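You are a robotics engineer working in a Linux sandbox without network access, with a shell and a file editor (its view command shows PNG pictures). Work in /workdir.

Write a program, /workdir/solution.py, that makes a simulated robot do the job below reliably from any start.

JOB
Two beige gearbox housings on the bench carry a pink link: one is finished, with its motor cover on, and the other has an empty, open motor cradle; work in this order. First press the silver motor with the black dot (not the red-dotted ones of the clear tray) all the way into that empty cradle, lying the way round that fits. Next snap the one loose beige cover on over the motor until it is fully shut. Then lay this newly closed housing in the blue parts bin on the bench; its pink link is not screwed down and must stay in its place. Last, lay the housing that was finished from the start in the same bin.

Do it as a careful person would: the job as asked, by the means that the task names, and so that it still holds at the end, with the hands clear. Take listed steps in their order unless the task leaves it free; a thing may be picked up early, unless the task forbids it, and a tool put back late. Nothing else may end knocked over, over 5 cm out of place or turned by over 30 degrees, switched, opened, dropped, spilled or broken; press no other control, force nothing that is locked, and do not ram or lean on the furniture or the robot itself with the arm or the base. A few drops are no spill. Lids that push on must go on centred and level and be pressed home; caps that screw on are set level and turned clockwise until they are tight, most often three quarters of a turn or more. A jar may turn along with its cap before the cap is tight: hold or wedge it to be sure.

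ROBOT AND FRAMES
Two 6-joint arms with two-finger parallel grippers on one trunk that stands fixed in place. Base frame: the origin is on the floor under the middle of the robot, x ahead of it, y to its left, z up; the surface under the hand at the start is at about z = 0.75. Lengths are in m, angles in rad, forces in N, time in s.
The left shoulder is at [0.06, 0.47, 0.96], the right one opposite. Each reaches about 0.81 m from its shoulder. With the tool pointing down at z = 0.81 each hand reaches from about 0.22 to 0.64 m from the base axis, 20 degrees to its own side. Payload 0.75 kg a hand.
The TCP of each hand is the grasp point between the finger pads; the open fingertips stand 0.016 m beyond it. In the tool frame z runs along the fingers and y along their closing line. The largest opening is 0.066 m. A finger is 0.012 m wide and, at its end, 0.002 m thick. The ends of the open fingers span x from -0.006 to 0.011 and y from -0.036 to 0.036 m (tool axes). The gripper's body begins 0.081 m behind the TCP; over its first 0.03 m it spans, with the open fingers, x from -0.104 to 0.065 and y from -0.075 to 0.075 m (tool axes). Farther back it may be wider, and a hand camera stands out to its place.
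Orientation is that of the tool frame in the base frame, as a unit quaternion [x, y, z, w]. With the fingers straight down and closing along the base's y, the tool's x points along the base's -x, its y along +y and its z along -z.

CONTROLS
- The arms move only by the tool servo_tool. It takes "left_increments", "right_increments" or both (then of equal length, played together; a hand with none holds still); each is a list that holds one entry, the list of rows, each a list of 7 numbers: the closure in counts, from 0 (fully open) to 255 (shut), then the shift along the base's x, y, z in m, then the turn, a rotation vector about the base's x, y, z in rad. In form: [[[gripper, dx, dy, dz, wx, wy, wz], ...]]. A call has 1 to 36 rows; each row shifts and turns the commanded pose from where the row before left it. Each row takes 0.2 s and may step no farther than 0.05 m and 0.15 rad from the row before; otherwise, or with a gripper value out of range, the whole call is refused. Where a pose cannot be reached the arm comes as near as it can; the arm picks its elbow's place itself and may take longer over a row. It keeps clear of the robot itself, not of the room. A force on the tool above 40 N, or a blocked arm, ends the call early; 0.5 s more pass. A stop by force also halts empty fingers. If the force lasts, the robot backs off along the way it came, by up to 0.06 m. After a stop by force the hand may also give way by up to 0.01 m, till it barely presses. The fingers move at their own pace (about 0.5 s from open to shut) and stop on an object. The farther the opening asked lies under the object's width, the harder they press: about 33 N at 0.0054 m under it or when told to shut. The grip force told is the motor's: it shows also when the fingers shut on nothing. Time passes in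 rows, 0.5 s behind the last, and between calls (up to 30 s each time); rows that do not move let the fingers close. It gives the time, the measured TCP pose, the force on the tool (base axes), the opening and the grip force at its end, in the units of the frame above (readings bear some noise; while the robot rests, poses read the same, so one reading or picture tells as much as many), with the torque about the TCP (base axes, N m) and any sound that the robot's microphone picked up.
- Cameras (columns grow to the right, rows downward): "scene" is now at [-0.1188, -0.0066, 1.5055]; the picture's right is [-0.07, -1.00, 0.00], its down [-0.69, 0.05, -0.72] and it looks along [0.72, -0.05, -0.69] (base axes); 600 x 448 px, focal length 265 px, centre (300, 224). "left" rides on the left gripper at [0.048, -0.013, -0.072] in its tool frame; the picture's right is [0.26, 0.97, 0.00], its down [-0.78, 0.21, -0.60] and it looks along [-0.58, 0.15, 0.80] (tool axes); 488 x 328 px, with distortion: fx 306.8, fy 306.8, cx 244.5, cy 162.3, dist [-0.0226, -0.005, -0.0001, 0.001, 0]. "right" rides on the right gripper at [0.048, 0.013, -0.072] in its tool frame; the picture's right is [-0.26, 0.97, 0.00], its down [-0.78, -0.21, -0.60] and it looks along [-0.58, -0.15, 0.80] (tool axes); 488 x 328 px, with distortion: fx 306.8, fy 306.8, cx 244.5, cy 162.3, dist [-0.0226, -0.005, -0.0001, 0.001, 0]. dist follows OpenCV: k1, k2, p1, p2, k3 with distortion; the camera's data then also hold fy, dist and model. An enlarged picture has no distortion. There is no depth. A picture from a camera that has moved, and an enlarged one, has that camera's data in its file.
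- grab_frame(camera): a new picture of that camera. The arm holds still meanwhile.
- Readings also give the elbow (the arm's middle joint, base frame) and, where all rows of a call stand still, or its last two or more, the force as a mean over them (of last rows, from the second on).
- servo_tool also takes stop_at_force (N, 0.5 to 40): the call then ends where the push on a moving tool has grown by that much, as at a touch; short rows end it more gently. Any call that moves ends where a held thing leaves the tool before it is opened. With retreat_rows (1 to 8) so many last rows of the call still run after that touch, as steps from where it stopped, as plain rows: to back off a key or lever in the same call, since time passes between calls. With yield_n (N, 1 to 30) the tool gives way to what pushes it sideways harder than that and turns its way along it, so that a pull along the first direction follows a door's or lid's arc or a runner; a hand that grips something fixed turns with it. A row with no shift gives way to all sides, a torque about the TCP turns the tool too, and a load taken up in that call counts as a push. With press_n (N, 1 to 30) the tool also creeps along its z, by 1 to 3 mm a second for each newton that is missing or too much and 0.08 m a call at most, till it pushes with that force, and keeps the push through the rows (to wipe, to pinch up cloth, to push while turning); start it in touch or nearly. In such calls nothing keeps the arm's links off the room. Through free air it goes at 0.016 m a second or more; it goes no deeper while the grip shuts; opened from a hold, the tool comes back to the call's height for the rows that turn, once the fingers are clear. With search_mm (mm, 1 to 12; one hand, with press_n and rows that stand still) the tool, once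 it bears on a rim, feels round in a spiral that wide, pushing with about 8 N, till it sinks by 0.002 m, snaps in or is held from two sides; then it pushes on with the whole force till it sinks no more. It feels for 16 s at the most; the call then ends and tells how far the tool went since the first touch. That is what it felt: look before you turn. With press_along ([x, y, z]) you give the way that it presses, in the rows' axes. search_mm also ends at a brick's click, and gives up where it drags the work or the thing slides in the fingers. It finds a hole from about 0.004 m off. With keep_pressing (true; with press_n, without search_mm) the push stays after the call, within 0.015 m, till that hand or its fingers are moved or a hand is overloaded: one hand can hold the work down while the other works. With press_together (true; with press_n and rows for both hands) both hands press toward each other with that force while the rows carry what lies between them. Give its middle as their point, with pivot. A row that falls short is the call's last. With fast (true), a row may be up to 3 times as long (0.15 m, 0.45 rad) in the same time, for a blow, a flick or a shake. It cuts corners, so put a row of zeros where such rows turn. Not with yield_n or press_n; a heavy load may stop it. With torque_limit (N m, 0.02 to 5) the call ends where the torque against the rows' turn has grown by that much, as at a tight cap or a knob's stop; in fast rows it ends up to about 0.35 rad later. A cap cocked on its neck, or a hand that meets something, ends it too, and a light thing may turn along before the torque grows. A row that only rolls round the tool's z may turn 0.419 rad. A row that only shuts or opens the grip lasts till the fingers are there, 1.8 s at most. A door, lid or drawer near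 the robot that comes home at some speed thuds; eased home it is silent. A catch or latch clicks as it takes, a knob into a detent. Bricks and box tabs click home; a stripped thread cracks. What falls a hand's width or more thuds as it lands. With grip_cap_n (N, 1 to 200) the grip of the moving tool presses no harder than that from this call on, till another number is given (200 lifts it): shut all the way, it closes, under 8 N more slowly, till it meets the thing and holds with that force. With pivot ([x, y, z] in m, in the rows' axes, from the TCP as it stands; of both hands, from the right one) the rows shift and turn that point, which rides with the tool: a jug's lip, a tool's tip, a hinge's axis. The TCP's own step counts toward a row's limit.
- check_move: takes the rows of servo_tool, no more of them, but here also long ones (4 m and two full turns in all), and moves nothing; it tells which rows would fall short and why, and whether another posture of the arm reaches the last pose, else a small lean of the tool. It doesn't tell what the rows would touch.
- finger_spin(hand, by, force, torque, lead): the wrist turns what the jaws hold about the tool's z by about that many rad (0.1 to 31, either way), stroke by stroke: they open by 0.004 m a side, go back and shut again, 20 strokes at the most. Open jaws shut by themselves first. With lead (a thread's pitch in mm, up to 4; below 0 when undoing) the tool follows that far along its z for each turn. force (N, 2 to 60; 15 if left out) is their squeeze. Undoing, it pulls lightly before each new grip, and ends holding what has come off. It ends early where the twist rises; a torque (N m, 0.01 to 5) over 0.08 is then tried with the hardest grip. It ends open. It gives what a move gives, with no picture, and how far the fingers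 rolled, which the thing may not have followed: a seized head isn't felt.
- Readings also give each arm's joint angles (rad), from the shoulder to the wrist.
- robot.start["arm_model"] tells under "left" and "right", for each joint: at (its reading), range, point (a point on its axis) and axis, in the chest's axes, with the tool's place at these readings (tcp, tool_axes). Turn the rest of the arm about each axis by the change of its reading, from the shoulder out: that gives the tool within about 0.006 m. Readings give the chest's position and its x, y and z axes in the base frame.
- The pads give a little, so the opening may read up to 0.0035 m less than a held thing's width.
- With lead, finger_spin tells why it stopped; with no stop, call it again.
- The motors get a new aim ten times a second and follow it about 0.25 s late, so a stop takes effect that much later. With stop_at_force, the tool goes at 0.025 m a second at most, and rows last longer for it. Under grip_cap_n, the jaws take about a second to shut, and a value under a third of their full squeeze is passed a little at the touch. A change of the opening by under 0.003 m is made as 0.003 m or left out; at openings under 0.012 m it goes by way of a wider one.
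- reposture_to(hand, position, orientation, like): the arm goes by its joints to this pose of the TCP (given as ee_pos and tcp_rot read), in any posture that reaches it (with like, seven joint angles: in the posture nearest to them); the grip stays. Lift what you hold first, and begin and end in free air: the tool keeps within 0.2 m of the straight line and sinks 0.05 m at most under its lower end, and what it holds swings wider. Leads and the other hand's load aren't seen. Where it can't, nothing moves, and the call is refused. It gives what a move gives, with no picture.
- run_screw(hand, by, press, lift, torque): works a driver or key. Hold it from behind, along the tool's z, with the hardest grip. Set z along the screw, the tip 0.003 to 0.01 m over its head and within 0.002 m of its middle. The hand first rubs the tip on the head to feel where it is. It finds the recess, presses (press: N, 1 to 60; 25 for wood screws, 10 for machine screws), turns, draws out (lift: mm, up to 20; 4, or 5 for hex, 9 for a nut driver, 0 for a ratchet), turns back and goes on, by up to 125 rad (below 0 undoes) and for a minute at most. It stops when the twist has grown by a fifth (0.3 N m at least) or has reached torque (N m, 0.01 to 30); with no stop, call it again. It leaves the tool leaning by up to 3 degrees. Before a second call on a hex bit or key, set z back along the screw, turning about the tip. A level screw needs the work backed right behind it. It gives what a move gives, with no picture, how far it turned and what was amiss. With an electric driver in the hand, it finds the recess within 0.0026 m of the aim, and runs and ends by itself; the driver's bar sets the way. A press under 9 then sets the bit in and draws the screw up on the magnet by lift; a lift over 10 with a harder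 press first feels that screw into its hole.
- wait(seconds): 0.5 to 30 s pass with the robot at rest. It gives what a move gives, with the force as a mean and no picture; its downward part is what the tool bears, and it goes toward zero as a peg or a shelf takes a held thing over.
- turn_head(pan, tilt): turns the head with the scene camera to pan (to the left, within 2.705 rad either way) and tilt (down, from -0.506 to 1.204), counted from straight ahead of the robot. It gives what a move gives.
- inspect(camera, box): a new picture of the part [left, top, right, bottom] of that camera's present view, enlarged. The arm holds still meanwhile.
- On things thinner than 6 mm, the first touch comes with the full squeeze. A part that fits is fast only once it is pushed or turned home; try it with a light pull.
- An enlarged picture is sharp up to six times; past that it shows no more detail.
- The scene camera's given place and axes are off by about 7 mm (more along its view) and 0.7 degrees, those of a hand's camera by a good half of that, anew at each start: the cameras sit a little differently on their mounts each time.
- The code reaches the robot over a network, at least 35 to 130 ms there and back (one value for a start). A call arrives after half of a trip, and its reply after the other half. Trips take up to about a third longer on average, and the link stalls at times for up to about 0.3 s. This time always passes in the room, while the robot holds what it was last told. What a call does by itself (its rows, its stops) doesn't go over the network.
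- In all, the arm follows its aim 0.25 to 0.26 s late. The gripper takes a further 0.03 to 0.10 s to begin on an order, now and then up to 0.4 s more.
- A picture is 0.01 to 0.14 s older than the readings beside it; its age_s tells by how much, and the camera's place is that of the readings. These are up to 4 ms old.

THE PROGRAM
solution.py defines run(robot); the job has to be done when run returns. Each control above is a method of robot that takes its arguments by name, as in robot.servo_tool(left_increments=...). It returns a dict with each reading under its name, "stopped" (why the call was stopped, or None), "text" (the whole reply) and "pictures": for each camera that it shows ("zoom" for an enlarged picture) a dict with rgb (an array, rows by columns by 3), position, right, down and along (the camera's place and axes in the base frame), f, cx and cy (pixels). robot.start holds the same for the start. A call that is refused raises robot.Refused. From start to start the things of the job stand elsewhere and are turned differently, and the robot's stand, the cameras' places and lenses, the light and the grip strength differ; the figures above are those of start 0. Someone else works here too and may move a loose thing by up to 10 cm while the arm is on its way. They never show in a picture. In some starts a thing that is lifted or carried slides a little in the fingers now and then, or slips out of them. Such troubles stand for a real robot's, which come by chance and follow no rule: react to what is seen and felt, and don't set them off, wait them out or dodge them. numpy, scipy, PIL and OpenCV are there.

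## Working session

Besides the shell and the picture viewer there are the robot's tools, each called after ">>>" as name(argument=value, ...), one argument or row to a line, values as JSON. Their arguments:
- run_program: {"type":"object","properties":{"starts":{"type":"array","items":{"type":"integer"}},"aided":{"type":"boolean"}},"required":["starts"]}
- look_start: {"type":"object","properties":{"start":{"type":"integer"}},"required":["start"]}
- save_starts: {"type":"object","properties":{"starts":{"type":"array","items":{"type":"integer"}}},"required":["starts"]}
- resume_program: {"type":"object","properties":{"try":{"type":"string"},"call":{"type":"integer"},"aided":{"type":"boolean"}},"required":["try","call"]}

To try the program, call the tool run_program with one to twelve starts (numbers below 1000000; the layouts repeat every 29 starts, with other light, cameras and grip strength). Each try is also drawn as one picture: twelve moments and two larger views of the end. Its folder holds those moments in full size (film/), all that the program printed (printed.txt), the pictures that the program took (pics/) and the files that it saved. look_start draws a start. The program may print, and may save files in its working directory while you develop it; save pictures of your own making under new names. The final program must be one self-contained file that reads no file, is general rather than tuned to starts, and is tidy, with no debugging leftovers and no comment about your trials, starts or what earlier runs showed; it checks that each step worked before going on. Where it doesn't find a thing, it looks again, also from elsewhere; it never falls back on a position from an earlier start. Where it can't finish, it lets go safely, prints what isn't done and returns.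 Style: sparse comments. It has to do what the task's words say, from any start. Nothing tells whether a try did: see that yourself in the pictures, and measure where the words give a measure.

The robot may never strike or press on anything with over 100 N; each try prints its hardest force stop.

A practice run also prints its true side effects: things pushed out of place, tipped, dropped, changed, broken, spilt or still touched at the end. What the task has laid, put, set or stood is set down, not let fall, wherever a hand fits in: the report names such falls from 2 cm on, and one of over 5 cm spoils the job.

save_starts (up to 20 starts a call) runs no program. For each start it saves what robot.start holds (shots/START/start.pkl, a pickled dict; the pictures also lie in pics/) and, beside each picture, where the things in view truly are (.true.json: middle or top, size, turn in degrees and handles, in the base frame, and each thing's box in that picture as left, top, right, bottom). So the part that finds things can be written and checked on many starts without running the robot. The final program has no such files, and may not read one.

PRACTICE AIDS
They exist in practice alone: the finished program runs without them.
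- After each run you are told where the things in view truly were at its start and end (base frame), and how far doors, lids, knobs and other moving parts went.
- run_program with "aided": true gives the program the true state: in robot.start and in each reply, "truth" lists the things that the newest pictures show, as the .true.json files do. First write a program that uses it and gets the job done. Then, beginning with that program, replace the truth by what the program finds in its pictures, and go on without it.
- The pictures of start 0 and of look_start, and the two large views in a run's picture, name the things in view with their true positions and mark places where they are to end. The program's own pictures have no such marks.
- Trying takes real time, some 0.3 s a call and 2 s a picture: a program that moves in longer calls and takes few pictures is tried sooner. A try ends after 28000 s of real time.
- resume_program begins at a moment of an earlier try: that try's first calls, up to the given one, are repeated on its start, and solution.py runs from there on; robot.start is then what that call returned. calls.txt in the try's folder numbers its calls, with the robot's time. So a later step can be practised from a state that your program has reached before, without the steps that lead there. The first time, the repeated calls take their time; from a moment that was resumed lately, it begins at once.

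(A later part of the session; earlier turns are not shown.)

```bash
cd /workdir && ls && wc -l src/*.py dbg.py && cat src/j_steps.py && cat dbg.py && cat lg.sh mk.sh
```

```text
CP.pkl
HP.pkl
Tclosed.pkl
V_open.pkl
__pycache__
armtest.py
ba1.py
ba2.py
ba3.py
ba4.py
base0.py
dbg.py
dev.py
devdraw.py
dv
exp1.py
exp2.py
exp3.py
exp4.py
kin.py
lg.sh
mk.sh
modeldev.py
mont.py
pics
runs
shots
show.py
showq.py
solution.py
src
start0
tab.py
truth.txt
v
vz.py
   97 src/a_geom.py
   53 src/b_kin.py
  232 src/c_fit.py
  117 src/d_models.py
  194 src/e_arm.py
   71 src/f_things.py
  102 src/g_plan.py
  169 src/h_survey.py
  206 src/i_job.py
  101 src/j_steps.py
   58 dbg.py
 1400 total


# ---------------------------------------------------------------- the job

class Job(Hands):
    def prepare(self):
        for arm in self.rig.arms:
            if arm.mount is None:
                arm.calibrate()
        if self.scout.chart is None:
            self.scout.survey(self.loose)
        for arm in self.rig.arms:
            if arm not in self.arms:
                self.true_up(self.use(arm))

    def awkwardness(self, T):
        """How hard it is to fit the motor and the cover to the housing at T."""
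        boxes = self.boxes(self.fresh, self.motor, self.cover)
        return max(min([cost for (_, grip), cost in holds(self.arms, part, T @ seat, boxes).items() if not grip.lean],
                       default=np.inf) for part, seat in ((self.motor, MOTOR_SEAT), (self.cover, COVER_SEAT)))

    def set_on(self, arm, seat, heights):
        """Lowers the held part over its seat in steps, lining it up by sight at each."""
        part, housing = arm.load, self.fresh
        span = 0.025
        for height in heights:
            for _ in range(5):
                view = arm.look(apply(arm.now() @ inv(arm.hold), part.model.hull), 22 * MM)
                self.feel(arm, view)
                goal = self.sight(arm, housing, span, view) @ seat @ arm.hold
                span = 3 * MM
                off = (inv(goal @ inv(arm.hold)) @ arm.now() @ inv(arm.hold))
                print("   off", (off[:3, 3] / MM).round(2), np.degrees(rotvec(off)).round(1))
                goal = raised(goal, height)
                if norm(off[:2, 3]) < (0.45 * MM if height < 0.015 else 1.5 * MM) and abs(off[2, 3] - height) < 1.2 * MM:
                    break
                arm.move(goal, pace=0.01, within=0.4 * MM)

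    def press(self, arm, H, width, force):
        arm.spread(width)
        arm.move(raised(H, 0.012), within=1 * MM)
        arm.move(raised(H, 2 * MM), pace=0.008, within=0.6 * MM)
        arm.play([arm.aim] * 20, press_n=force)
        print(self.rig.reading["text"])
        arm.play([arm.aim] * 3)
        print(self.rig.reading["text"])
        arm.aim = arm.reported()
        arm.move(raised(H, 0.02), free=False)

    def check(self, arm, part, seat):
        view = arm.look(apply(part.T, part.model.hull), 22 * MM)
        found = search(view, part.model, part.T, 4 * MM, [0], (10, 10, 10, 0.2, 0.2, 0.2))
        base = fit([view.without([apply(found.T, part.model.hull)])], self.fresh.model, self.fresh.T, firm=(10, 10, 2, 0.02, 0.02, 0.2))
        off = inv(base.T @ seat) @ found.T
        print("   rests", round(found.score, 2), round(base.score, 2), (off[:3, 3] / MM).round(2), np.degrees(rotvec(off)).round(1))
        part.T, self.fresh.T = found.T, base.T
        return off

    def mount(self, part, seat, heights, top, width):
        if self.awkwardness(self.fresh.T) > 3:
            self.shift(self.fresh, self.awkwardness)
        arm, _ = self.bring(part, [self.fresh.T @ seat], self.fresh)
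        self.set_on(arm, seat, heights)
        T = arm.now() @ inv(arm.hold)
        arm.let_go(arm.grip.release)
        part.put(T)
        H = arm.now()
        arm.move(raised(H, 0.02), pace=0.01)
        arm.spread(0.06)
        arm.move(raised(H, 0.025) @ pose((0.008, 0, 0)))
        for force in (15, 25):
            self.check(arm, part, seat)
            self.press(arm, part.T @ pose((0, 0, top)) @ pose(R=arm.grip.G[:3, :3]), width, force)
            arm.spread(0.06)
            arm.move(raised(H, 0.025) @ pose((0.008, 0, 0)))
        self.check(arm, part, seat)
        self.loose.remove(part)

    def seat_motor(self):
        self.mount(self.motor, MOTOR_SEAT, np.array([11, 6.8]) * MM, 15 * MM, 6 * MM)

    def snap_cover(self):
        self.mount(self.cover, COVER_SEAT, np.array([12, 4]) * MM, 12.5 * MM, 26 * MM)

    def recover(self):
        for arm in self.rig.arms:
            if arm.load:
                raise SystemError("holding")
        self.scout.survey(self.loose)


def run(robot):
    job = Job(robot)
    for step in (job.prepare, job.seat_motor, job.snap_cover):
        for attempt in range(3):
            try:
                step()
                break
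            except Trouble as trouble:
                print(trouble)
                job.recover()


# dev hooks
import pickle as _pk, time as _tm, traceback as _tb
np.set_printoptions(precision=2,suppress=True,linewidth=200)
_LOG={'views':[],'calls':[]}; _t0=_tm.time(); _lines=open('log.txt','w'); _rig=[None]
def say(*a):
    print('%6.1f'%(_rig[0].reading['time'] if _rig[0] else 0),*a,file=_lines,flush=True)
_print=print
def print(*a,**k):
    if k: return _print(*a,**k)
    say(*a)
def _ps(T): return '(%.1f %.1f %.1f | %.1f t%.1f)'%(*(T[:3,3]*1e3),np.degrees(yaw_of(T)),np.degrees(min(tilt_of(T),np.pi-tilt_of(T))))
_MN={id(v):k for k,v in list(globals().items()) if isinstance(v,Model)}
_vi=View.__init__
def _vinit(self,*a,**k):
    _vi(self,*a,**k); self.rec={'rgb':a[0]['rgb'],'f':self.f,'cx':self.c[0]+.5,'cy':self.c[1]+.5,'T':self.T,'white':self.white,'fits':{},'n':len(_LOG['views']),'t':_rig[0].reading['time']}; _LOG['views'].append(self.rec)
View.__init__=_vinit
_fit=fit
def fit(views,model,T,*a,**k):
    F=_fit(views,model,T,*a,**k); n=_MN.get(id(model),'tips'); r=views[0].rec['fits']
    if n not in r or F.score>r[n][1]: r[n]=(F.T,F.score,F.count,np.packbits(views[0].hidden>0))
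    return F
_call=Rig.call
def _c(self,control,**k):
    _rig[0]=self; r=_call(self,control,**k)
    _LOG['calls'].append((control,{a:b for a,b in k.items()},{a:b for a,b in r.items() if a not in('pictures','truth')},[a.aim for a in self.arms]))
    if r.get('stopped') or 'sound' in r.get('text','') or 'heard' in r.get('text',''): say('!!',r.get('stopped'),[l for l in r['text'].split('\n') if 'sound' in l or 'heard' in l])
    return r
Rig.call=_c
_ri=Rig.__init__
def _r(self,robot): self.reading=robot.start; _rig[0]=self; _ri(self,robot)
Rig.__init__=_r
def _wrap(cls,name,show):
    f=getattr(cls,name)
    def g(self,*a,**k):
        t=_tm.process_time()
        try: r=f(self,*a,**k)
        except Trouble as e: say(name,'TROUBLE',e,_last()); raise
        s=show(self,r,*a,**k)
        if s is not None: say(name,s,'cpu %.1f'%(_tm.process_time()-t) if _tm.process_time()-t>2 else '')
        return r
    setattr(cls,name,g)
def _last():
    v=_LOG['views'][-1]; return 'v%d '%v['n']+' '.join('%s %.2f/%d'%(k,x[1],x[2]) for k,x in v['fits'].items())
def _pl(p): return 'none' if p is None else '%s cost %.1f tilt %.0f lean %.1f w%.0f -> %s'%(p.arm.name,p.cost,np.degrees(np.arcsin(p.grip.G[2,0])),p.grip.lean,p.grip.width*1e3,_ps(p.goal))
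_wrap(Scout,'identify',lambda s,r,t,*a:f'{t.name} {r} {_ps(t.T) if r else ""} {_last()}')
_wrap(Hands,'sight',lambda s,r,arm,t,*a,**k:f'{arm.name} {t.name[:8]} {_ps(r)} {_last()}')
_wrap(Hands,'true_up',lambda s,r,arm:f'{arm.name} {np.degrees(arm.error[:6])} {arm.error[6:]*1e3}')
_wrap(Hands,'route',lambda s,r,t,*a:f'{t.name[:8]} {_pl(r[0])} last={r[1]}')
_wrap(Hands,'detour',lambda s,r,t,*a:f'{t.name[:8]} {_pl(r)}')
_wrap(Hands,'take',lambda s,r,t,*a:f'{t.name[:8]} width {r[0].arm.sense("width")} hold {_ps(r[0].arm.hold)}')
_wrap(Hands,'feel',lambda s,r,arm,*a:f'{(arm.hold-arm.grip.G)[:3,3]*1e3} {np.degrees(rotvec(arm.hold@inv(arm.grip.G)))} {_last()}')
_run=run
def run(robot):
    try: _run(robot)
    except Exception: say(_tb.format_exc()); _print('EXC',_tb.format_exc().strip().split('\n')[-1])
    finally: _pk.dump(_LOG,open('log.pkl','wb'))
#!/bin/bash
# lg.sh START [skip-pattern]
d=$(ls -d /workdir/runs/*_start$1 | tail -1); grep -v '^  File\|^    [a-z~^]\|^     *[~^]' $d/log.txt | cut -c1-${W:-190} | grep -v "${2:-@@@}"
#!/bin/bash
cd /workdir; cat src/*.py "$@" > solution.py; python3 -m py_compile solution.py && wc -l solution.py
```

```bash
cd /workdir && cat src/a_geom.py src/b_kin.py src/e_arm.py
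```

```text
import functools
import itertools

import cv2
import numpy as np
from scipy.optimize import least_squares
from scipy.spatial.transform import Rotation

MM = 0.001
BENCH = 0.75
UP = np.array([0.0, 0.0, 1.0])


class Trouble(Exception):
    pass


# ---------------------------------------------------------------- poses

def rot(v):
    return cv2.Rodrigues(np.asarray(v, float))[0]


def rotvec(R):
    return Rotation.from_matrix(R[:3, :3]).as_rotvec()


def rx(a):
    c, s = np.cos(a), np.sin(a)
    return np.array([[1, 0, 0], [0, c, -s], [0, s, c]])


def ry(a):
    c, s = np.cos(a), np.sin(a)
    return np.array([[c, 0, s], [0, 1, 0], [-s, 0, c]])


def rz(a):
    c, s = np.cos(a), np.sin(a)
    return np.array([[c, -s, 0], [s, c, 0], [0, 0, 1]])


def pose(p=(0, 0, 0), R=None):
    T = np.eye(4)
    T[:3, 3] = p
    if R is not None:
        T[:3, :3] = R
    return T


def inv(T):
    return pose(-T[:3, :3].T @ T[:3, 3], T[:3, :3].T)


def apply(T, X):
    return np.asarray(X, float) @ T[:3, :3].T + T[:3, 3]


def shifted(T, d):
    return pose(T[:3, 3] + d, T[:3, :3])


def raised(T, h):
    return shifted(T, UP * h)


def lying(x, y, yaw):
    return pose((x, y, BENCH), rz(yaw))


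def yaw_of(T):
    return np.arctan2(T[1, 0] - T[0, 1], T[0, 0] + T[1, 1])


def tilt_of(T):
    return np.arccos(np.clip(T[2, 2], -1, 1))


def levelled(T):
    return lying(T[0, 3], T[1, 3], yaw_of(T))


def norm(v):
    return float(np.linalg.norm(v))


def wrap(a):
    return (a + np.pi) % (2 * np.pi) - np.pi


def frame(x, y, z):
    u, _, v = np.linalg.svd(np.column_stack([x, y, z]))
    return u @ v


def box_corners(x, y, z):
    return np.array(list(itertools.product(x, y, z)), float) * MM


# ---------------------------------------------------------------- arm kinematics, for the point between the fingertips

SIDE = {"right": 1, "left": -1}
TIP = pose((2.5 * MM, 0, 16 * MM))
UPPER_ARM, FOREARM, WRIST, ELBOW_BEND = 0.30594, 0.3, 0.2, 0.1974
LOWEST = np.array([-3.05, -1.81, 0.035, -3.05, -1.83, -3.05])
HIGHEST = np.array([3.05, 1.2217, 3.1, 3.05, 2.199, 3.05])
DOWN = np.diag([-1.0, 1.0, -1.0])


def shoulder(side):
    return np.array([0.06, -0.47 * side, 0.96])


def forward(q, side):
    a, b = q[1] + ELBOW_BEND, q[1] + q[2]
    swing = rz(side * q[0])
    wrist = shoulder(side) + swing @ [UPPER_ARM * np.sin(a) + FOREARM * np.sin(b), 0,
                                      UPPER_ARM * np.cos(a) + FOREARM * np.cos(b)]
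    R = swing @ ry(b) @ rz(side * q[3]) @ ry(q[4]) @ rz(side * q[5])
    return pose(wrist + WRIST * R[:, 2], R) @ TIP


def inverse(T, side):
    """Joint angles for a pose; the arm is stretched towards one that is too far."""
    R = T[:3, :3]
    d = T[:3, 3] - R @ (TIP[:3, 3] + UP * WRIST) - shoulder(side)
    swing = np.arctan2(d[1], d[0])
    bend = np.arccos(np.clip((d @ d - UPPER_ARM ** 2 - FOREARM ** 2) / (2 * UPPER_ARM * FOREARM), -1, 1))
    a = np.arctan2(np.hypot(d[0], d[1]), d[2]) - np.arctan2(FOREARM * np.sin(bend), UPPER_ARM + FOREARM * np.cos(bend))
    M = (rz(swing) @ ry(a + bend)).T @ R
    return np.array([side * swing, a - ELBOW_BEND, bend + ELBOW_BEND, side * np.arctan2(M[1, 2], M[0, 2]),
                     np.arccos(np.clip(M[2, 2], -1, 1)), side * np.arctan2(M[2, 1], -M[2, 0])])


def jacobian(q, side):
    T = forward(q, side)
    return np.column_stack([forward(q + d, side)[:3, 3] - T[:3, 3] for d in np.eye(6) * 1e-5]) / 1e-5


def leeway(q):
    """How far, in rad, a posture stays from the joints' limits and from a stretched elbow or wrist."""
    return min((q - LOWEST).min(), (HIGHEST - q).min(), q[2] - ELBOW_BEND - 0.2, q[4] - 0.25)


def blend(A, B, t):
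    return pose(A[:3, 3] + t * (B - A)[:3, 3], rot(t * rotvec(B[:3, :3] @ A[:3, :3].T)) @ A[:3, :3])


def apart(A, B):
    return norm((B - A)[:3, 3]), norm(rotvec(B[:3, :3] @ A[:3, :3].T))


# ---------------------------------------------------------------- arms

OPEN = 66 * MM
TRAVEL = BENCH + 0.11
JOINT_FRICTION = np.array([0.0028, 0.022, 0.009, 0.0015, 0.003, 0.005])
ERROR_SPREAD = np.array([0.02, 0.012, 0.015, 0.05, 0.05, 0.05, 0.015, 0.015, 0.002])


class Arm:
    """Poses are those of the point between the fingertips, corrected for the joints' offsets as far as learnt."""

    def __init__(self, rig, name):
        self.rig, self.name, self.side = rig, name, SIDE[name]
        self.error, self.sightings = np.zeros(9), []
        self.closure, self.load, self.hold = 0, None, None
        self.aim = pose(self.now()[:3, 3], DOWN)
        self.lead = np.column_stack([np.zeros(6), JOINT_FRICTION])
        self.doubt = np.array([np.diag([0.01, 0.15 * b]) ** 2 for b in JOINT_FRICTION])
        self.lens = self.mount = self.white = None

    def sense(self, what):
        return self.rig.reading[f"{self.name}_{what}"]

    def reported(self):
        return pose(self.sense("ee_pos"), Rotation.from_quat(self.sense("tcp_rot")).as_matrix()) @ TIP

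    def joints(self):
        q = np.delete(self.sense("joint angles"), 2)
        J = jacobian(q, self.side)
        return q + J.T @ np.linalg.solve(J @ J.T + 0.3 * np.eye(3), (self.reported() - forward(q, self.side))[:3, 3])

    def at(self, q, error):
        return shifted(forward(q + error[:6], self.side), error[6:])

    def now(self):
        return self.at(self.joints(), self.error)

    def solve(self, T):
        return inverse(shifted(T, -self.error[6:]), self.side) - self.error[:6]

    def play(self, aims, **options):
        rows = []
        for T in aims:
            A, B = self.aim @ inv(TIP), T @ inv(TIP)
            step = np.r_[(B - A)[:3, 3], rotvec(B[:3, :3] @ A[:3, :3].T)]
            n = int(max(norm(step[:3]) / 0.049, norm(step[3:]) / 0.148)) + 1
            rows += [[self.closure, *map(float, step / n)]] * n
            self.aim = T
        for i in range(0, len(rows), 36):
            reply = self.rig.call("servo_tool", **{self.name + "_increments": [rows[i:i + 36]]}, **options)
            if reply["stopped"]:
                self.aim = self.reported()
                raise Trouble(f"the {self.name} arm stopped: {reply['stopped']}")

    def follow(self, poses, free=True):
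        """Each joint's command leads it by its sag and friction, both learnt from the moves through free air."""
        start = q = self.joints()
        way, aims = np.zeros(6), []
        for T in poses:
            goal = np.clip(self.solve(T), LOWEST + [0, 0, ELBOW_BEND + 0.12, 0, 0, 0], HIGHEST)
            way = np.where(np.abs(goal - q) > 4e-4, np.sign(goal - q), way)
            q = goal
            aims.append(q + self.lead[:, 0] + way * self.lead[:, 1])
        self.play([forward(a, self.side) for a in aims + aims[-1:] + [q + self.lead[:, 0]]])
        lag = aims[-1] - self.joints()
        for j in np.flatnonzero(way) if free else ():
            self.doubt[j, 0, 0] += (0.015 * norm((q - start)[1:])) ** 2 + 0.0003 ** 2
            h = np.array([1, way[j]])
            gain = self.doubt[j] @ h / (h @ self.doubt[j] @ h + 0.001 ** 2)
            self.lead[j] += gain * (lag[j] - h @ self.lead[j])
            self.doubt[j] -= np.outer(gain, h @ self.doubt[j])

    def line(self, A, B, pace):
        """Poses from A to B: the tip goes straight, the hand turns as its joints do, eased in and out."""
        qa, qb = self.solve(A), self.solve(B)
        swing = np.abs(qb - qa).max()
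        n = max(1, int(np.ceil(1.3 * max(apart(A, B)[0] / pace, swing / (4 * pace)) - 0.2)))
        t = np.arange(1, n) / n
        return [pose(A[:3, 3] + s * (B - A)[:3, 3],
                     (blend(A, B, s) if swing < 0.6 else self.at(qa + s * (qb - qa), self.error))[:3, :3])
                for s in t - 0.3 * np.sin(2 * np.pi * t) / (2 * np.pi)] + [B]

    def move(self, *goals, pace=0.03, within=None, free=True):
        stops = [self.now(), *goals]
        self.follow([T for A, B in zip(stops, stops[1:]) for T in self.line(A, B, pace)], free)
        if within:
            self.settle(goals[-1], within)

    def settle(self, goal, within):
        for _ in range(4):
            shift, turn = apart(self.now(), goal)
            if shift + 0.03 * turn < within:
                return
            if shift > 0.02 or turn > 0.2:
                break
            self.follow([goal])
        if apart(self.now(), goal)[0] > within + 3 * MM:
            raise Trouble(f"the {self.name} hand does not get to its place")

    def travel(self, goal, within=None):
        here = self.now()
        shift, turn = apart(here, goal)
        near = shift < 0.05 and turn < 0.3 and min(here[2, 3], goal[2, 3]) > BENCH + 0.028
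        via = [raised(T, TRAVEL - T[2, 3]) for T in (here, goal) if T[2, 3] < TRAVEL - 0.01 and not near]
        self.move(*via, goal, pace=0.036, within=within)

    def park(self):
        home = pose((0.3, -0.47 * self.side, BENCH + 0.16), rz(0.8 * self.side) @ DOWN)
        if apart(self.now(), home)[0] > 0.05:
            self.travel(home)

    def spread(self, width):
        self.closure = int(np.clip(round(255 * (1 - width / OPEN)), 0, 255))

    def squeeze(self, force):
        self.spread(0)
        self.play([self.aim] * 4, grip_cap_n=force)

    def let_go(self, width):
        self.spread(width)
        self.load = self.hold = None
        self.play([self.aim] * 2)

    def eye(self, T):
        """What the hand's camera would cover with the hand at T."""
        return Camera(T @ self.mount, *self.lens)

    def look(self, points=None, margin=6 * MM):
        """An enlarged picture round the given points, with the fingers masked."""
        here = self.now()
        picture = self.rig.enlarged(self.name, self.eye(here), points, margin, 3)
        view = View(picture, here @ self.mount, self.white)
        return view.without([apply(here, X) for X in finger_hulls(self.sense("width"))])

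    def calibrate(self):
        """Finds the camera's true place from the fingertips in its picture."""
        view = View(self.rig.robot.grab_frame(camera=self.name)["pictures"][self.name])
        self.lens, self.mount, self.white = (view.f, view.c, view.size), inv(self.reported()) @ view.T, view.white
        for turn in (0.7, 0.7, -2.1, 0):
            here, view = self.now(), self.look()
            view.hidden[:] = 0
            model = fingertip_model(self.sense("width"))
            best = max((fit([view], model, here @ pose(np.array(d) * MM), (7, 5, 3, 2, 1, 0.6, 0.5),
                            (10, 10, 10, 0.006, 0.006, 0.006), here)
                        for d in itertools.product((-8, 0, 8), (-5, 5), (-8, 0, 8))), key=lambda f: f.score)
            if best.score > 0.8:
                self.mount = inv(best.T) @ view.T
                return
            self.move(pose(here[:3, 3], rz(-turn * self.side) @ here[:3, :3]))
        raise Trouble(f"the {self.name} camera does not show the fingertips clearly")

    def learn(self, T, level, before, trust=1.0):
        """Refits the offsets to a thing seen at T that lies flat at a known level, and returns its corrected pose.

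        before: the number of an earlier sighting of it in the same place, or its pose in the scene camera."""
        relative = inv(self.now()) @ T
        self.sightings.append((self.joints(), relative, level, before, trust))

        def misfit(error):
            places = [self.at(q, error) @ C for q, C, *_ in self.sightings]
            rows = [error / ERROR_SPREAD]
            for S, (_, _, z, other, weight) in zip(places, self.sightings):
                rows.append(weight * np.r_[(S[2, 3] - z) / MM, S[:2, 2] / 0.008])
                if other is not None:
                    other, spread = (places[other], 1) if isinstance(other, int) else (other, 5)
                    rows.append(weight / spread * np.r_[(S - other)[:2, 3] / MM, wrap(yaw_of(S) - yaw_of(other)) / 0.005])
            return np.concatenate(rows)

        self.error = least_squares(misfit, self.error, x_scale=ERROR_SPREAD, loss="soft_l1", f_scale=1.5, ftol=1e-4).x
        return self.now() @ relative


class Rig:
    def __init__(self, robot):
        self.robot, self.reading = robot, robot.start
        self.arms = [Arm(self, name) for name in SIDE]

    def call(self, control, **arguments):
        self.reading = getattr(self.robot, control)(**arguments)
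        return self.reading

    def enlarged(self, name, camera, points, margin, most):
        size = camera.size
        box = np.r_[0, 0, size]
        if points is not None:
            uv = np.clip(camera.project(points), 0, size)
            low, high = uv.min(0), uv.max(0)
            part = ((high - low + 2 * margin * camera.scale(points.mean(0))) / size).max()
            half = size * np.clip(part, 1 / most, 1) / 2
            middle = np.clip((low + high) / 2, half, size - half)
            box = np.r_[middle - half, middle + half]
        return self.robot.inspect(camera=name, box=box.round().astype(int).tolist())["pictures"]["zoom"]
```

```bash
cd /workdir && cat src/c_fit.py src/d_models.py
```

```text
# ---------------------------------------------------------------- fitting edge models to pictures

YELLOW, BRIGHT, ORANGE, CONTRAST, BLUE = range(5)


class Model:
    """Edge samples in mm. Seen from outside, an edge has the higher value of its channel on its left."""

    def __init__(self, step, hull):
        self.step, self.hull, self.parts = step, hull, []

    def edge(self, points, channel=YELLOW, face=UP, limb=False, weight=1.0):
        P = np.asarray(points, float)
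        run = np.r_[0, np.cumsum(np.linalg.norm(np.diff(P, axis=0), axis=1))]
        n = max(1, round(run[-1] / self.step))
        at = lambda s: np.column_stack([np.interp(s, run, P[:, k]) for k in range(3)])
        s = (np.arange(n) + 0.5) * run[-1] / n
        along = at(s + 0.05) - at(s - 0.05)
        along /= np.linalg.norm(along, axis=1)[:, None]
        faces = face(at(s), along) if callable(face) else np.tile(face, (n, 1))
        self.parts.append((at(s) * MM, along, faces, np.full(n, channel), np.full(n, limb), np.full(n, weight)))

    def done(self):
        self.X, self.along, self.face, self.channel, self.limb, self.weight = map(np.concatenate, zip(*self.parts))
        self.centre = self.hull.mean(0)
        return self


def outward(X, along):
    return np.cross(along, UP)


def arc(x, y, z, r, a0=0, a1=360):
    a = np.radians(np.linspace(a0, a1, 25))
    return np.column_stack([x + r * np.cos(a), y + r * np.sin(a), np.full(25, z)])


def oblong(x0, x1, y0, y1, z, r=0.01):
    P = np.vstack([arc(x1 - r, y1 - r, z, r, 0, 90), arc(x0 + r, y1 - r, z, r, 90, 180),
                   arc(x0 + r, y0 + r, z, r, 180, 270), arc(x1 - r, y0 + r, z, r, 270, 360)])
    return np.vstack([P, P[:1]])


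class Camera:
    def __init__(self, T, f, c, size):
        self.T, self.f, self.c, self.size = T, f, c, size

    def project(self, X):
        Y = apply(inv(self.T), X)
        return self.c + self.f * Y[..., :2] / np.maximum(Y[..., 2:], 1e-3)

    def ray(self, uv):
        return self.T[:3, :3] @ np.r_[(np.asarray(uv) - self.c) / self.f, 1]

    def on_level(self, uv, z):
        d = self.ray(uv)
        return self.T[:3, 3] + d * (z - self.T[2, 3]) / d[2]

    def scale(self, X):
        return self.f / max(apply(inv(self.T), X)[2], 0.02)


class View(Camera):
    """An undistorted picture, white-balanced on the bench."""

    def __init__(self, picture, T=None, white=None):
        rgb = picture["rgb"].astype(np.float32)
        if T is None:
            T = pose(picture["position"], frame(picture["right"], picture["down"], picture["along"]))
        super().__init__(T, picture["f"], np.array([picture["cx"], picture["cy"]]) - 0.5, np.array(rgb.shape[1::-1]))
        self.white = bench_white(rgb) if white is None else white
        self.rgb = rgb / self.white
        r, g, b = self.rgb.transpose(2, 0, 1)
        self.planes = np.dstack([1.6 * (0.75 * g + 0.25 * r - b), (r + g + b) / 3, r - b, b - r])
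        self.hidden = np.zeros(rgb.shape[:2], np.uint8)
        self.blurs = {}

    def outline(self, X):
        return cv2.convexHull(np.clip(self.project(X), -9000, 9000).round().astype(np.int32))

    def mask(self, hulls, margin=0):
        m = np.zeros_like(self.hidden)
        for X in hulls:
            cv2.fillConvexPoly(m, self.outline(X), 1)
            if margin:
                cv2.polylines(m, [self.outline(X)], True, 1, max(1, int(2 * margin * self.scale(X.mean(0)))))
        return m

    def without(self, hulls, margin=0.7 * MM):
        other = object.__new__(View)
        other.__dict__.update(self.__dict__, hidden=self.hidden | self.mask(hulls, margin))
        return other

    def shows(self, uv):
        i = np.clip(uv.round().astype(int), 0, self.size - 1)
        return np.all((uv > 2) & (uv < self.size - 3), axis=-1) & (self.hidden[i[..., 1], i[..., 0]] == 0)

    def blurred(self, sigma):
        sigma = 0.7 * 1.5 ** max(0, round(np.log(max(sigma, 0.7) / 0.7) / np.log(1.5)))
        if sigma not in self.blurs:
            self.blurs[sigma] = cv2.GaussianBlur(self.planes, (0, 0), sigma)
        return self.blurs[sigma], sigma

    def colour(self, X):
        uv = self.project(X)
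        return sample(self.rgb, uv[None])[0][self.shows(uv)]


def bench_white(rgb):
    px = rgb[::4, ::4].reshape(-1, 3)
    level = px.mean(1)
    grey = (np.ptp(px, axis=1) < 0.3 * level) & (level > 70)
    if grey.sum() < 100:
        return np.full(3, 150, np.float32)
    px = px[grey]
    return np.median(px[px.mean(1) >= np.median(px.mean(1))], axis=0)


def sample(image, uv):
    uv = uv.astype(np.float32)
    return cv2.remap(image, uv[..., 0], uv[..., 1], cv2.INTER_LINEAR, borderMode=cv2.BORDER_REPLICATE)


def facing(view, model, T):
    """Samples turned to the camera: their indices, pixels and left-hand normals."""
    sight = apply(inv(T), view.T[:3, 3]) - model.X
    sight /= np.linalg.norm(sight, axis=1)[:, None]
    cos = (sight * model.face).sum(1)
    i = np.flatnonzero(np.where(model.limb, np.abs(cos) < 0.053, cos > 0.06))
    uv = view.project(apply(T, model.X[i]))
    t = view.project(apply(T, model.X[i] + 1e-4 * model.along[i])) - uv
    t /= np.linalg.norm(t, axis=1)[:, None] + 1e-12
    return i, uv, np.column_stack([t[:, 1], -t[:, 0]])


def response(change, channel):
    pick = np.array([0, 1, 2, 1, 3])[channel].reshape(-1, *[1] * (change.ndim - 1))
    g = np.take_along_axis(change, pick, -1)[..., 0]
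    either = channel == CONTRAST
    g[either] = np.hypot(g[either], 1.5 * change[either][..., 2])
    return g


def match_edges(view, model, T, reach):
    i, uv, n = facing(view, model, T)
    seen = view.shows(uv)
    i, uv, n = i[seen], uv[seen], n[seen]
    if not len(i):
        return i, uv, n, np.zeros(0)
    span = max(reach * view.scale(apply(T, model.centre)), 2.0)
    planes, sigma = view.blurred(span / 7)
    s = np.linspace(-span, span, 29)
    line = uv[:, None] + n[:, None] * s[None, :, None]
    d = n[:, None] * sigma
    g = response(sample(planes, line + d) - sample(planes, line - d), model.channel[i])
    peak = (g[:, 1:-1] >= g[:, :-2]) & (g[:, 1:-1] > g[:, 2:]) & (g[:, 1:-1] > 0.02) & view.shows(line[:, 1:-1])
    merit = np.where(peak, np.sqrt(np.abs(g[:, 1:-1])) * np.exp(-(s[1:-1] / span) ** 2), 0)
    k, rows = merit.argmax(1) + 1, np.arange(len(i))
    a, b, c = g[rows, k - 1], g[rows, k], g[rows, k + 1]
    at = s[k] + (s[1] - s[0]) * np.clip(0.5 * (a - c) / np.minimum(a - 2 * b + c, -1e-9), -1, 1)
    return i, uv + n * at[:, None], n, np.where(merit.max(1) > 0, np.clip(b / 0.1, 0, 1), 0)


class Fit:
    def __init__(self, T, score, count):
        self.T, self.score, self.count = T, score, count


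def fit(views, model, T, reaches=(2.5, 1.5, 0.9, 0.6, 0.5), firm=(20, 20, 20, 0.2, 0.2, 0.5), prior=None):
    """Refines a pose. firm: how far it may stray from the prior, in mm and rad along the model's axes."""
    prior = T if prior is None else prior
    stiff = 1 / (np.array(firm) * [MM, MM, MM, 1, 1, 1])
    about = pose(model.centre)
    score = count = 0
    for reach in np.array(reaches) * MM:
        found = [(v, *match_edges(v, model, T, reach)) for v in views]
        for _ in range(4):
            D = inv(prior @ about) @ T @ about
            H, b = np.diag(stiff ** 2), -stiff ** 2 * np.r_[D[:3, 3], rotvec(D)]
            good = total = count = 0
            for view, i, uv, n, strength in found:
                if not len(i):
                    continue
                C = inv(view.T) @ T
                Y = apply(C, model.X[i])
                k = view.f / Y[:, 2:]
                r = ((uv - view.c - k * Y[:, :2]) * n).sum(1)
                g = k * np.column_stack([n, -(n * Y[:, :2]).sum(1) / Y[:, 2]]) @ C[:3, :3]
                J = np.hstack([g, np.cross(model.X[i] - model.centre, g)])
                soft = np.maximum(0.22 * reach * k[:, 0], 0.6)
                w = model.weight[i] * strength / (1 + (r / soft) ** 2) ** 1.5 / (3 * soft) ** 2
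                H += J.T @ (J * w[:, None])
                b += J.T @ (w * r)
                near = np.abs(r) < np.maximum(0.25 * MM * k[:, 0], 0.9)
                good += (model.weight[i] * np.minimum(2 * strength, 1) * near).sum()
                total += model.weight[i].sum()
                count += len(i)
            step = np.linalg.solve(H, b)
            T = T @ about @ pose(step[:3], rot(step[3:])) @ inv(about)
            score = good / max(total, 25)
    return Fit(T, score, count)


def seek(view, model, T, span, turns, keep=3, grain=1.0):
    """Rough poses near T, slid on its level by up to span and turned by the given angles, best first."""
    centre = apply(T, model.centre)
    k = view.scale(centre)
    stride = max(1, round(grain * MM * k))
    planes, sigma = view.blurred(stride)
    gy, gx = (d[::stride, ::stride] * 2 * sigma for d in np.gradient(planes, axis=(0, 1)))
    clear = view.hidden[::stride, ::stride, None] == 0
    m = max(1, int(span * k / stride))
    gx, gy = (np.pad(d * clear, ((2 * m, 2 * m), (2 * m, 2 * m), (0, 0))) for d in (gx, gy))
    rough = []
    for turn in turns:
        S = T @ pose(model.centre, rz(turn)) @ pose(-model.centre)
        i, uv, n = facing(view, model, S)
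        cell = (uv / stride).round().astype(int) + m
        usable = np.flatnonzero(np.all((cell >= 0) & (cell < np.array(gx.shape[1::-1]) - 2 * m), axis=1))
        usable = usable[::max(1, len(usable) // 150)]
        if len(usable) < 8:
            continue
        change = np.stack([gx[y:y + 2 * m + 1, x:x + 2 * m + 1] * a + gy[y:y + 2 * m + 1, x:x + 2 * m + 1] * b
                           for (x, y), (a, b) in zip(cell[usable], n[usable].astype(np.float32))])
        g = np.tanh(response(change, model.channel[i[usable]]) / 0.12)
        total = np.tensordot(model.weight[i[usable]], g, 1) / len(usable)
        y, x = np.unravel_index(total.argmax(), total.shape)
        there = view.on_level(view.project(centre) + stride * np.array([x - m, y - m]), centre[2])
        rough.append((total.max(), shifted(S, there - centre)))
    return [S for _, S in sorted(rough, key=lambda r: -r[0])[:keep]]


# ---------------------------------------------------------------- the parts, in mm, z = 0 where they stand

MOTOR_SEAT = pose(np.array([-13, 39, 2]) * MM)
COVER_SEAT = pose(np.array([0, 42.3, 9.76]) * MM)
BIN_HALF, BIN_RIM, BIN_WALL, BIN_FLOOR = np.array([75, 100]), 75, 3, 4


def cover_top(m, offset=(0, 0, 0)):
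    m.edge(oblong(-25.95, 25.95, -17.6, 17.6, 12.5, 3.44) + offset)
    for x in -19.25 + 3.62 * np.arange(5):
        m.edge(oblong(x - 0.69, x + 0.69, -9.06, 4.52, 12.2, 0.68)[::-1] + offset)


def cover_model():
    m = Model(1.0, box_corners((-26, 26), (-17.6, 17.6), (3, 12.5)))
    cover_top(m)
    for side in ([[25.86, -14, 4.05], [25.86, 0, 4.05]], [[-25.86, 0, 4.05], [-25.86, -14, 4.05]],
                 [[15, 17.67, 4.05], [-15, 17.67, 4.05]]):
        m.edge(side, face=outward)
    return m.done()


def housing_model(cradle=False, cover=False):
    m = Model(1.5, box_corners((-26, 26), (-60, 60), (0, 19)))
    rim, deck, box = 13.39, 9.44, 19.16

    def rear(z, inset=0):
        return np.vstack([arc(15.5, 49.52, z, 10.48 - inset, 0, 90), arc(-15.5, 49.52, z, 10.48 - inset, 90, 180)])

    def front(z):
        return np.vstack([arc(-22.16, -56.18, z, 3.82, 180, 270), arc(22.16, -56.18, z, 3.82, 270, 360)])

    m.edge(np.vstack([rear(0), front(0), rear(0)[:1]]), face=outward)
    m.edge([[-25.98, 22, rim], [-25.98, -18.4, rim]])
    m.edge([[25.98, -18.4, rim], [25.98, 6, rim]])
    m.edge(np.vstack([[-25.98, -18.4, box], [-25.98, -60, box], front(box)[25:], [25.98, -44, box]]))
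    for hole in ((-17.02, 12.99, deck, 1.42), (-23.56, -30.41, box, 0.71), (-21.07, -10.93, 14.51, 0.9)):
        m.edge(arc(*hole)[::-1])
    m.edge([[x, y, 9.56] for x, y in ((-4.78, 8.77), (5.75, 8.77), (5.75, -0.59), (-4.78, -0.59), (-4.78, 1.62),
                                      (4.23, 1.62), (4.23, 6.3), (-4.78, 6.3), (-4.78, 8.77))])
    m.edge(oblong(15.09, 16.88, -39.74, -29.74, box)[::-1])
    if cradle:
        m.edge(np.vstack([[25.98, 26, rim], rear(rim), [-25.98, 22, rim]]))
        m.edge(np.vstack([[24.36, 27, rim], rear(rim, 1.62), [-24.36, 26, rim]])[::-1])
        for x, y, z, outer, inner in ((7, 39, 19.45, 3.68, 1.91), (19.04, 51.97, 14.42, 2.48, 0.9)):
            m.edge(arc(x, y, z, outer))
            m.edge(arc(x, y, z, inner)[::-1])
        m.edge([[-0.6, 26, 11.51], [-0.6, 54.29, 11.51], [-8, 54.29, 11.51]])
        m.edge([[-2.04, 53, 11.51], [-2.04, 27, 11.51]])
        m.edge([[-9.49, 23.2, deck], [-9.49, 16.65, deck], [-16.51, 16.65, deck], [-16.51, 23.2, deck]])
    if cover:
        cover_top(m, COVER_SEAT[:3, 3] / MM)
    return m.done()


def motor_model():
    m = Model(0.7, box_corners((-10, 10), (-11.9, 11.9), (0, 15)))
    flat = np.arcsin(0.75)

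    def section(y, radius=10, start=-1):
        t = np.linspace(start * flat, flat, 12)
        half = np.column_stack([radius * np.cos(t), np.full(12, y), 7.5 + radius * np.sin(t)])
        return np.vstack([half, half[::-1] * [-1, 1, 1]])

    def radial(X, along):
        n = np.cross([0, -1, 0], along)
        return n * np.sign((n * (X - [0, 0, 7.5])).sum(1))[:, None]

    m.edge(arc(0, 4.08, 15, 2.89)[::-1], BRIGHT, weight=2)
    m.edge(oblong(-3.93, 3.93, -10.25, -9.25, 15, 0.4)[::-1], BRIGHT)
    m.edge(section(6.81, start=0.4), BRIGHT, radial)
    m.edge(section(-11.87), CONTRAST, radial)
    m.edge(section(11.87, 9.82), CONTRAST, radial)
    for s in (-1, 1):
        m.edge(oblong(4.37 * s - 0.95, 4.37 * s + 0.95, 8.41, 11.87, 15.23), ORANGE, weight=2)
        m.edge([[6.6 * s, -10.9, 15], [6.6 * s, 5.8, 15]], CONTRAST, weight=0.5)
        for t in np.radians(np.arange(-45, 46, 6)):
            n = np.array([s * np.cos(t), 0, np.sin(t)])
            m.edge([10 * n + [0, -10.9, 7.5], 10 * n + [0, 3.8, 7.5]], CONTRAST, n, True, 0.5)
    return m.done()


def bin_model():
    x, y = BIN_HALF
    m = Model(5.0, box_corners((-x, x), (-y, y), (0, BIN_RIM)))
    m.edge(oblong(-x, x, -y, y, BIN_RIM, 8), CONTRAST)
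    m.edge(oblong(BIN_WALL - x, x - BIN_WALL, BIN_WALL - y, y - BIN_WALL, BIN_RIM, 5), CONTRAST, weight=0.5)
    m.edge(oblong(-x, x, -y, y, 0, 8), BLUE, outward)
    return m.done()


def fingertip_model(width):
    m = Model(0.8, box_corners((-5, 5), (-33, 33), (-20, 0)))
    for s in (-1, 1):
        y = s * (width / MM / 2 + 0.06)
        outer = [[10.38, y + 9.34 * s, -22], [4.97, y + 2.28 * s, 0]]
        inner = [[4.97, y, 0], [-4.97, y, 0], [-10.38, y + 1.25 * s, -22]]
        for points in (outer, inner):
            m.edge(points[::-s], BRIGHT, -UP)
    return m.done()


def finger_hulls(width):
    hulls = []
    for s in (-1, 1):
        y = s * width / MM / 2
        hulls += [np.vstack([box_corners((-5, 5), (y, y + 2.3 * s), [0]), box_corners((-21, 21), (y, y + 25 * s), [-60])]),
                  box_corners((-29, 23), (y + 3 * s, y + 27 * s), (-58, -80))]
    return hulls


HOUSING_OPEN, HOUSING_SHUT = housing_model(cradle=True), housing_model(cover=True)
HOUSING_BASE, COVER, MOTOR, BIN = housing_model(), cover_model(), motor_model(), bin_model()
```

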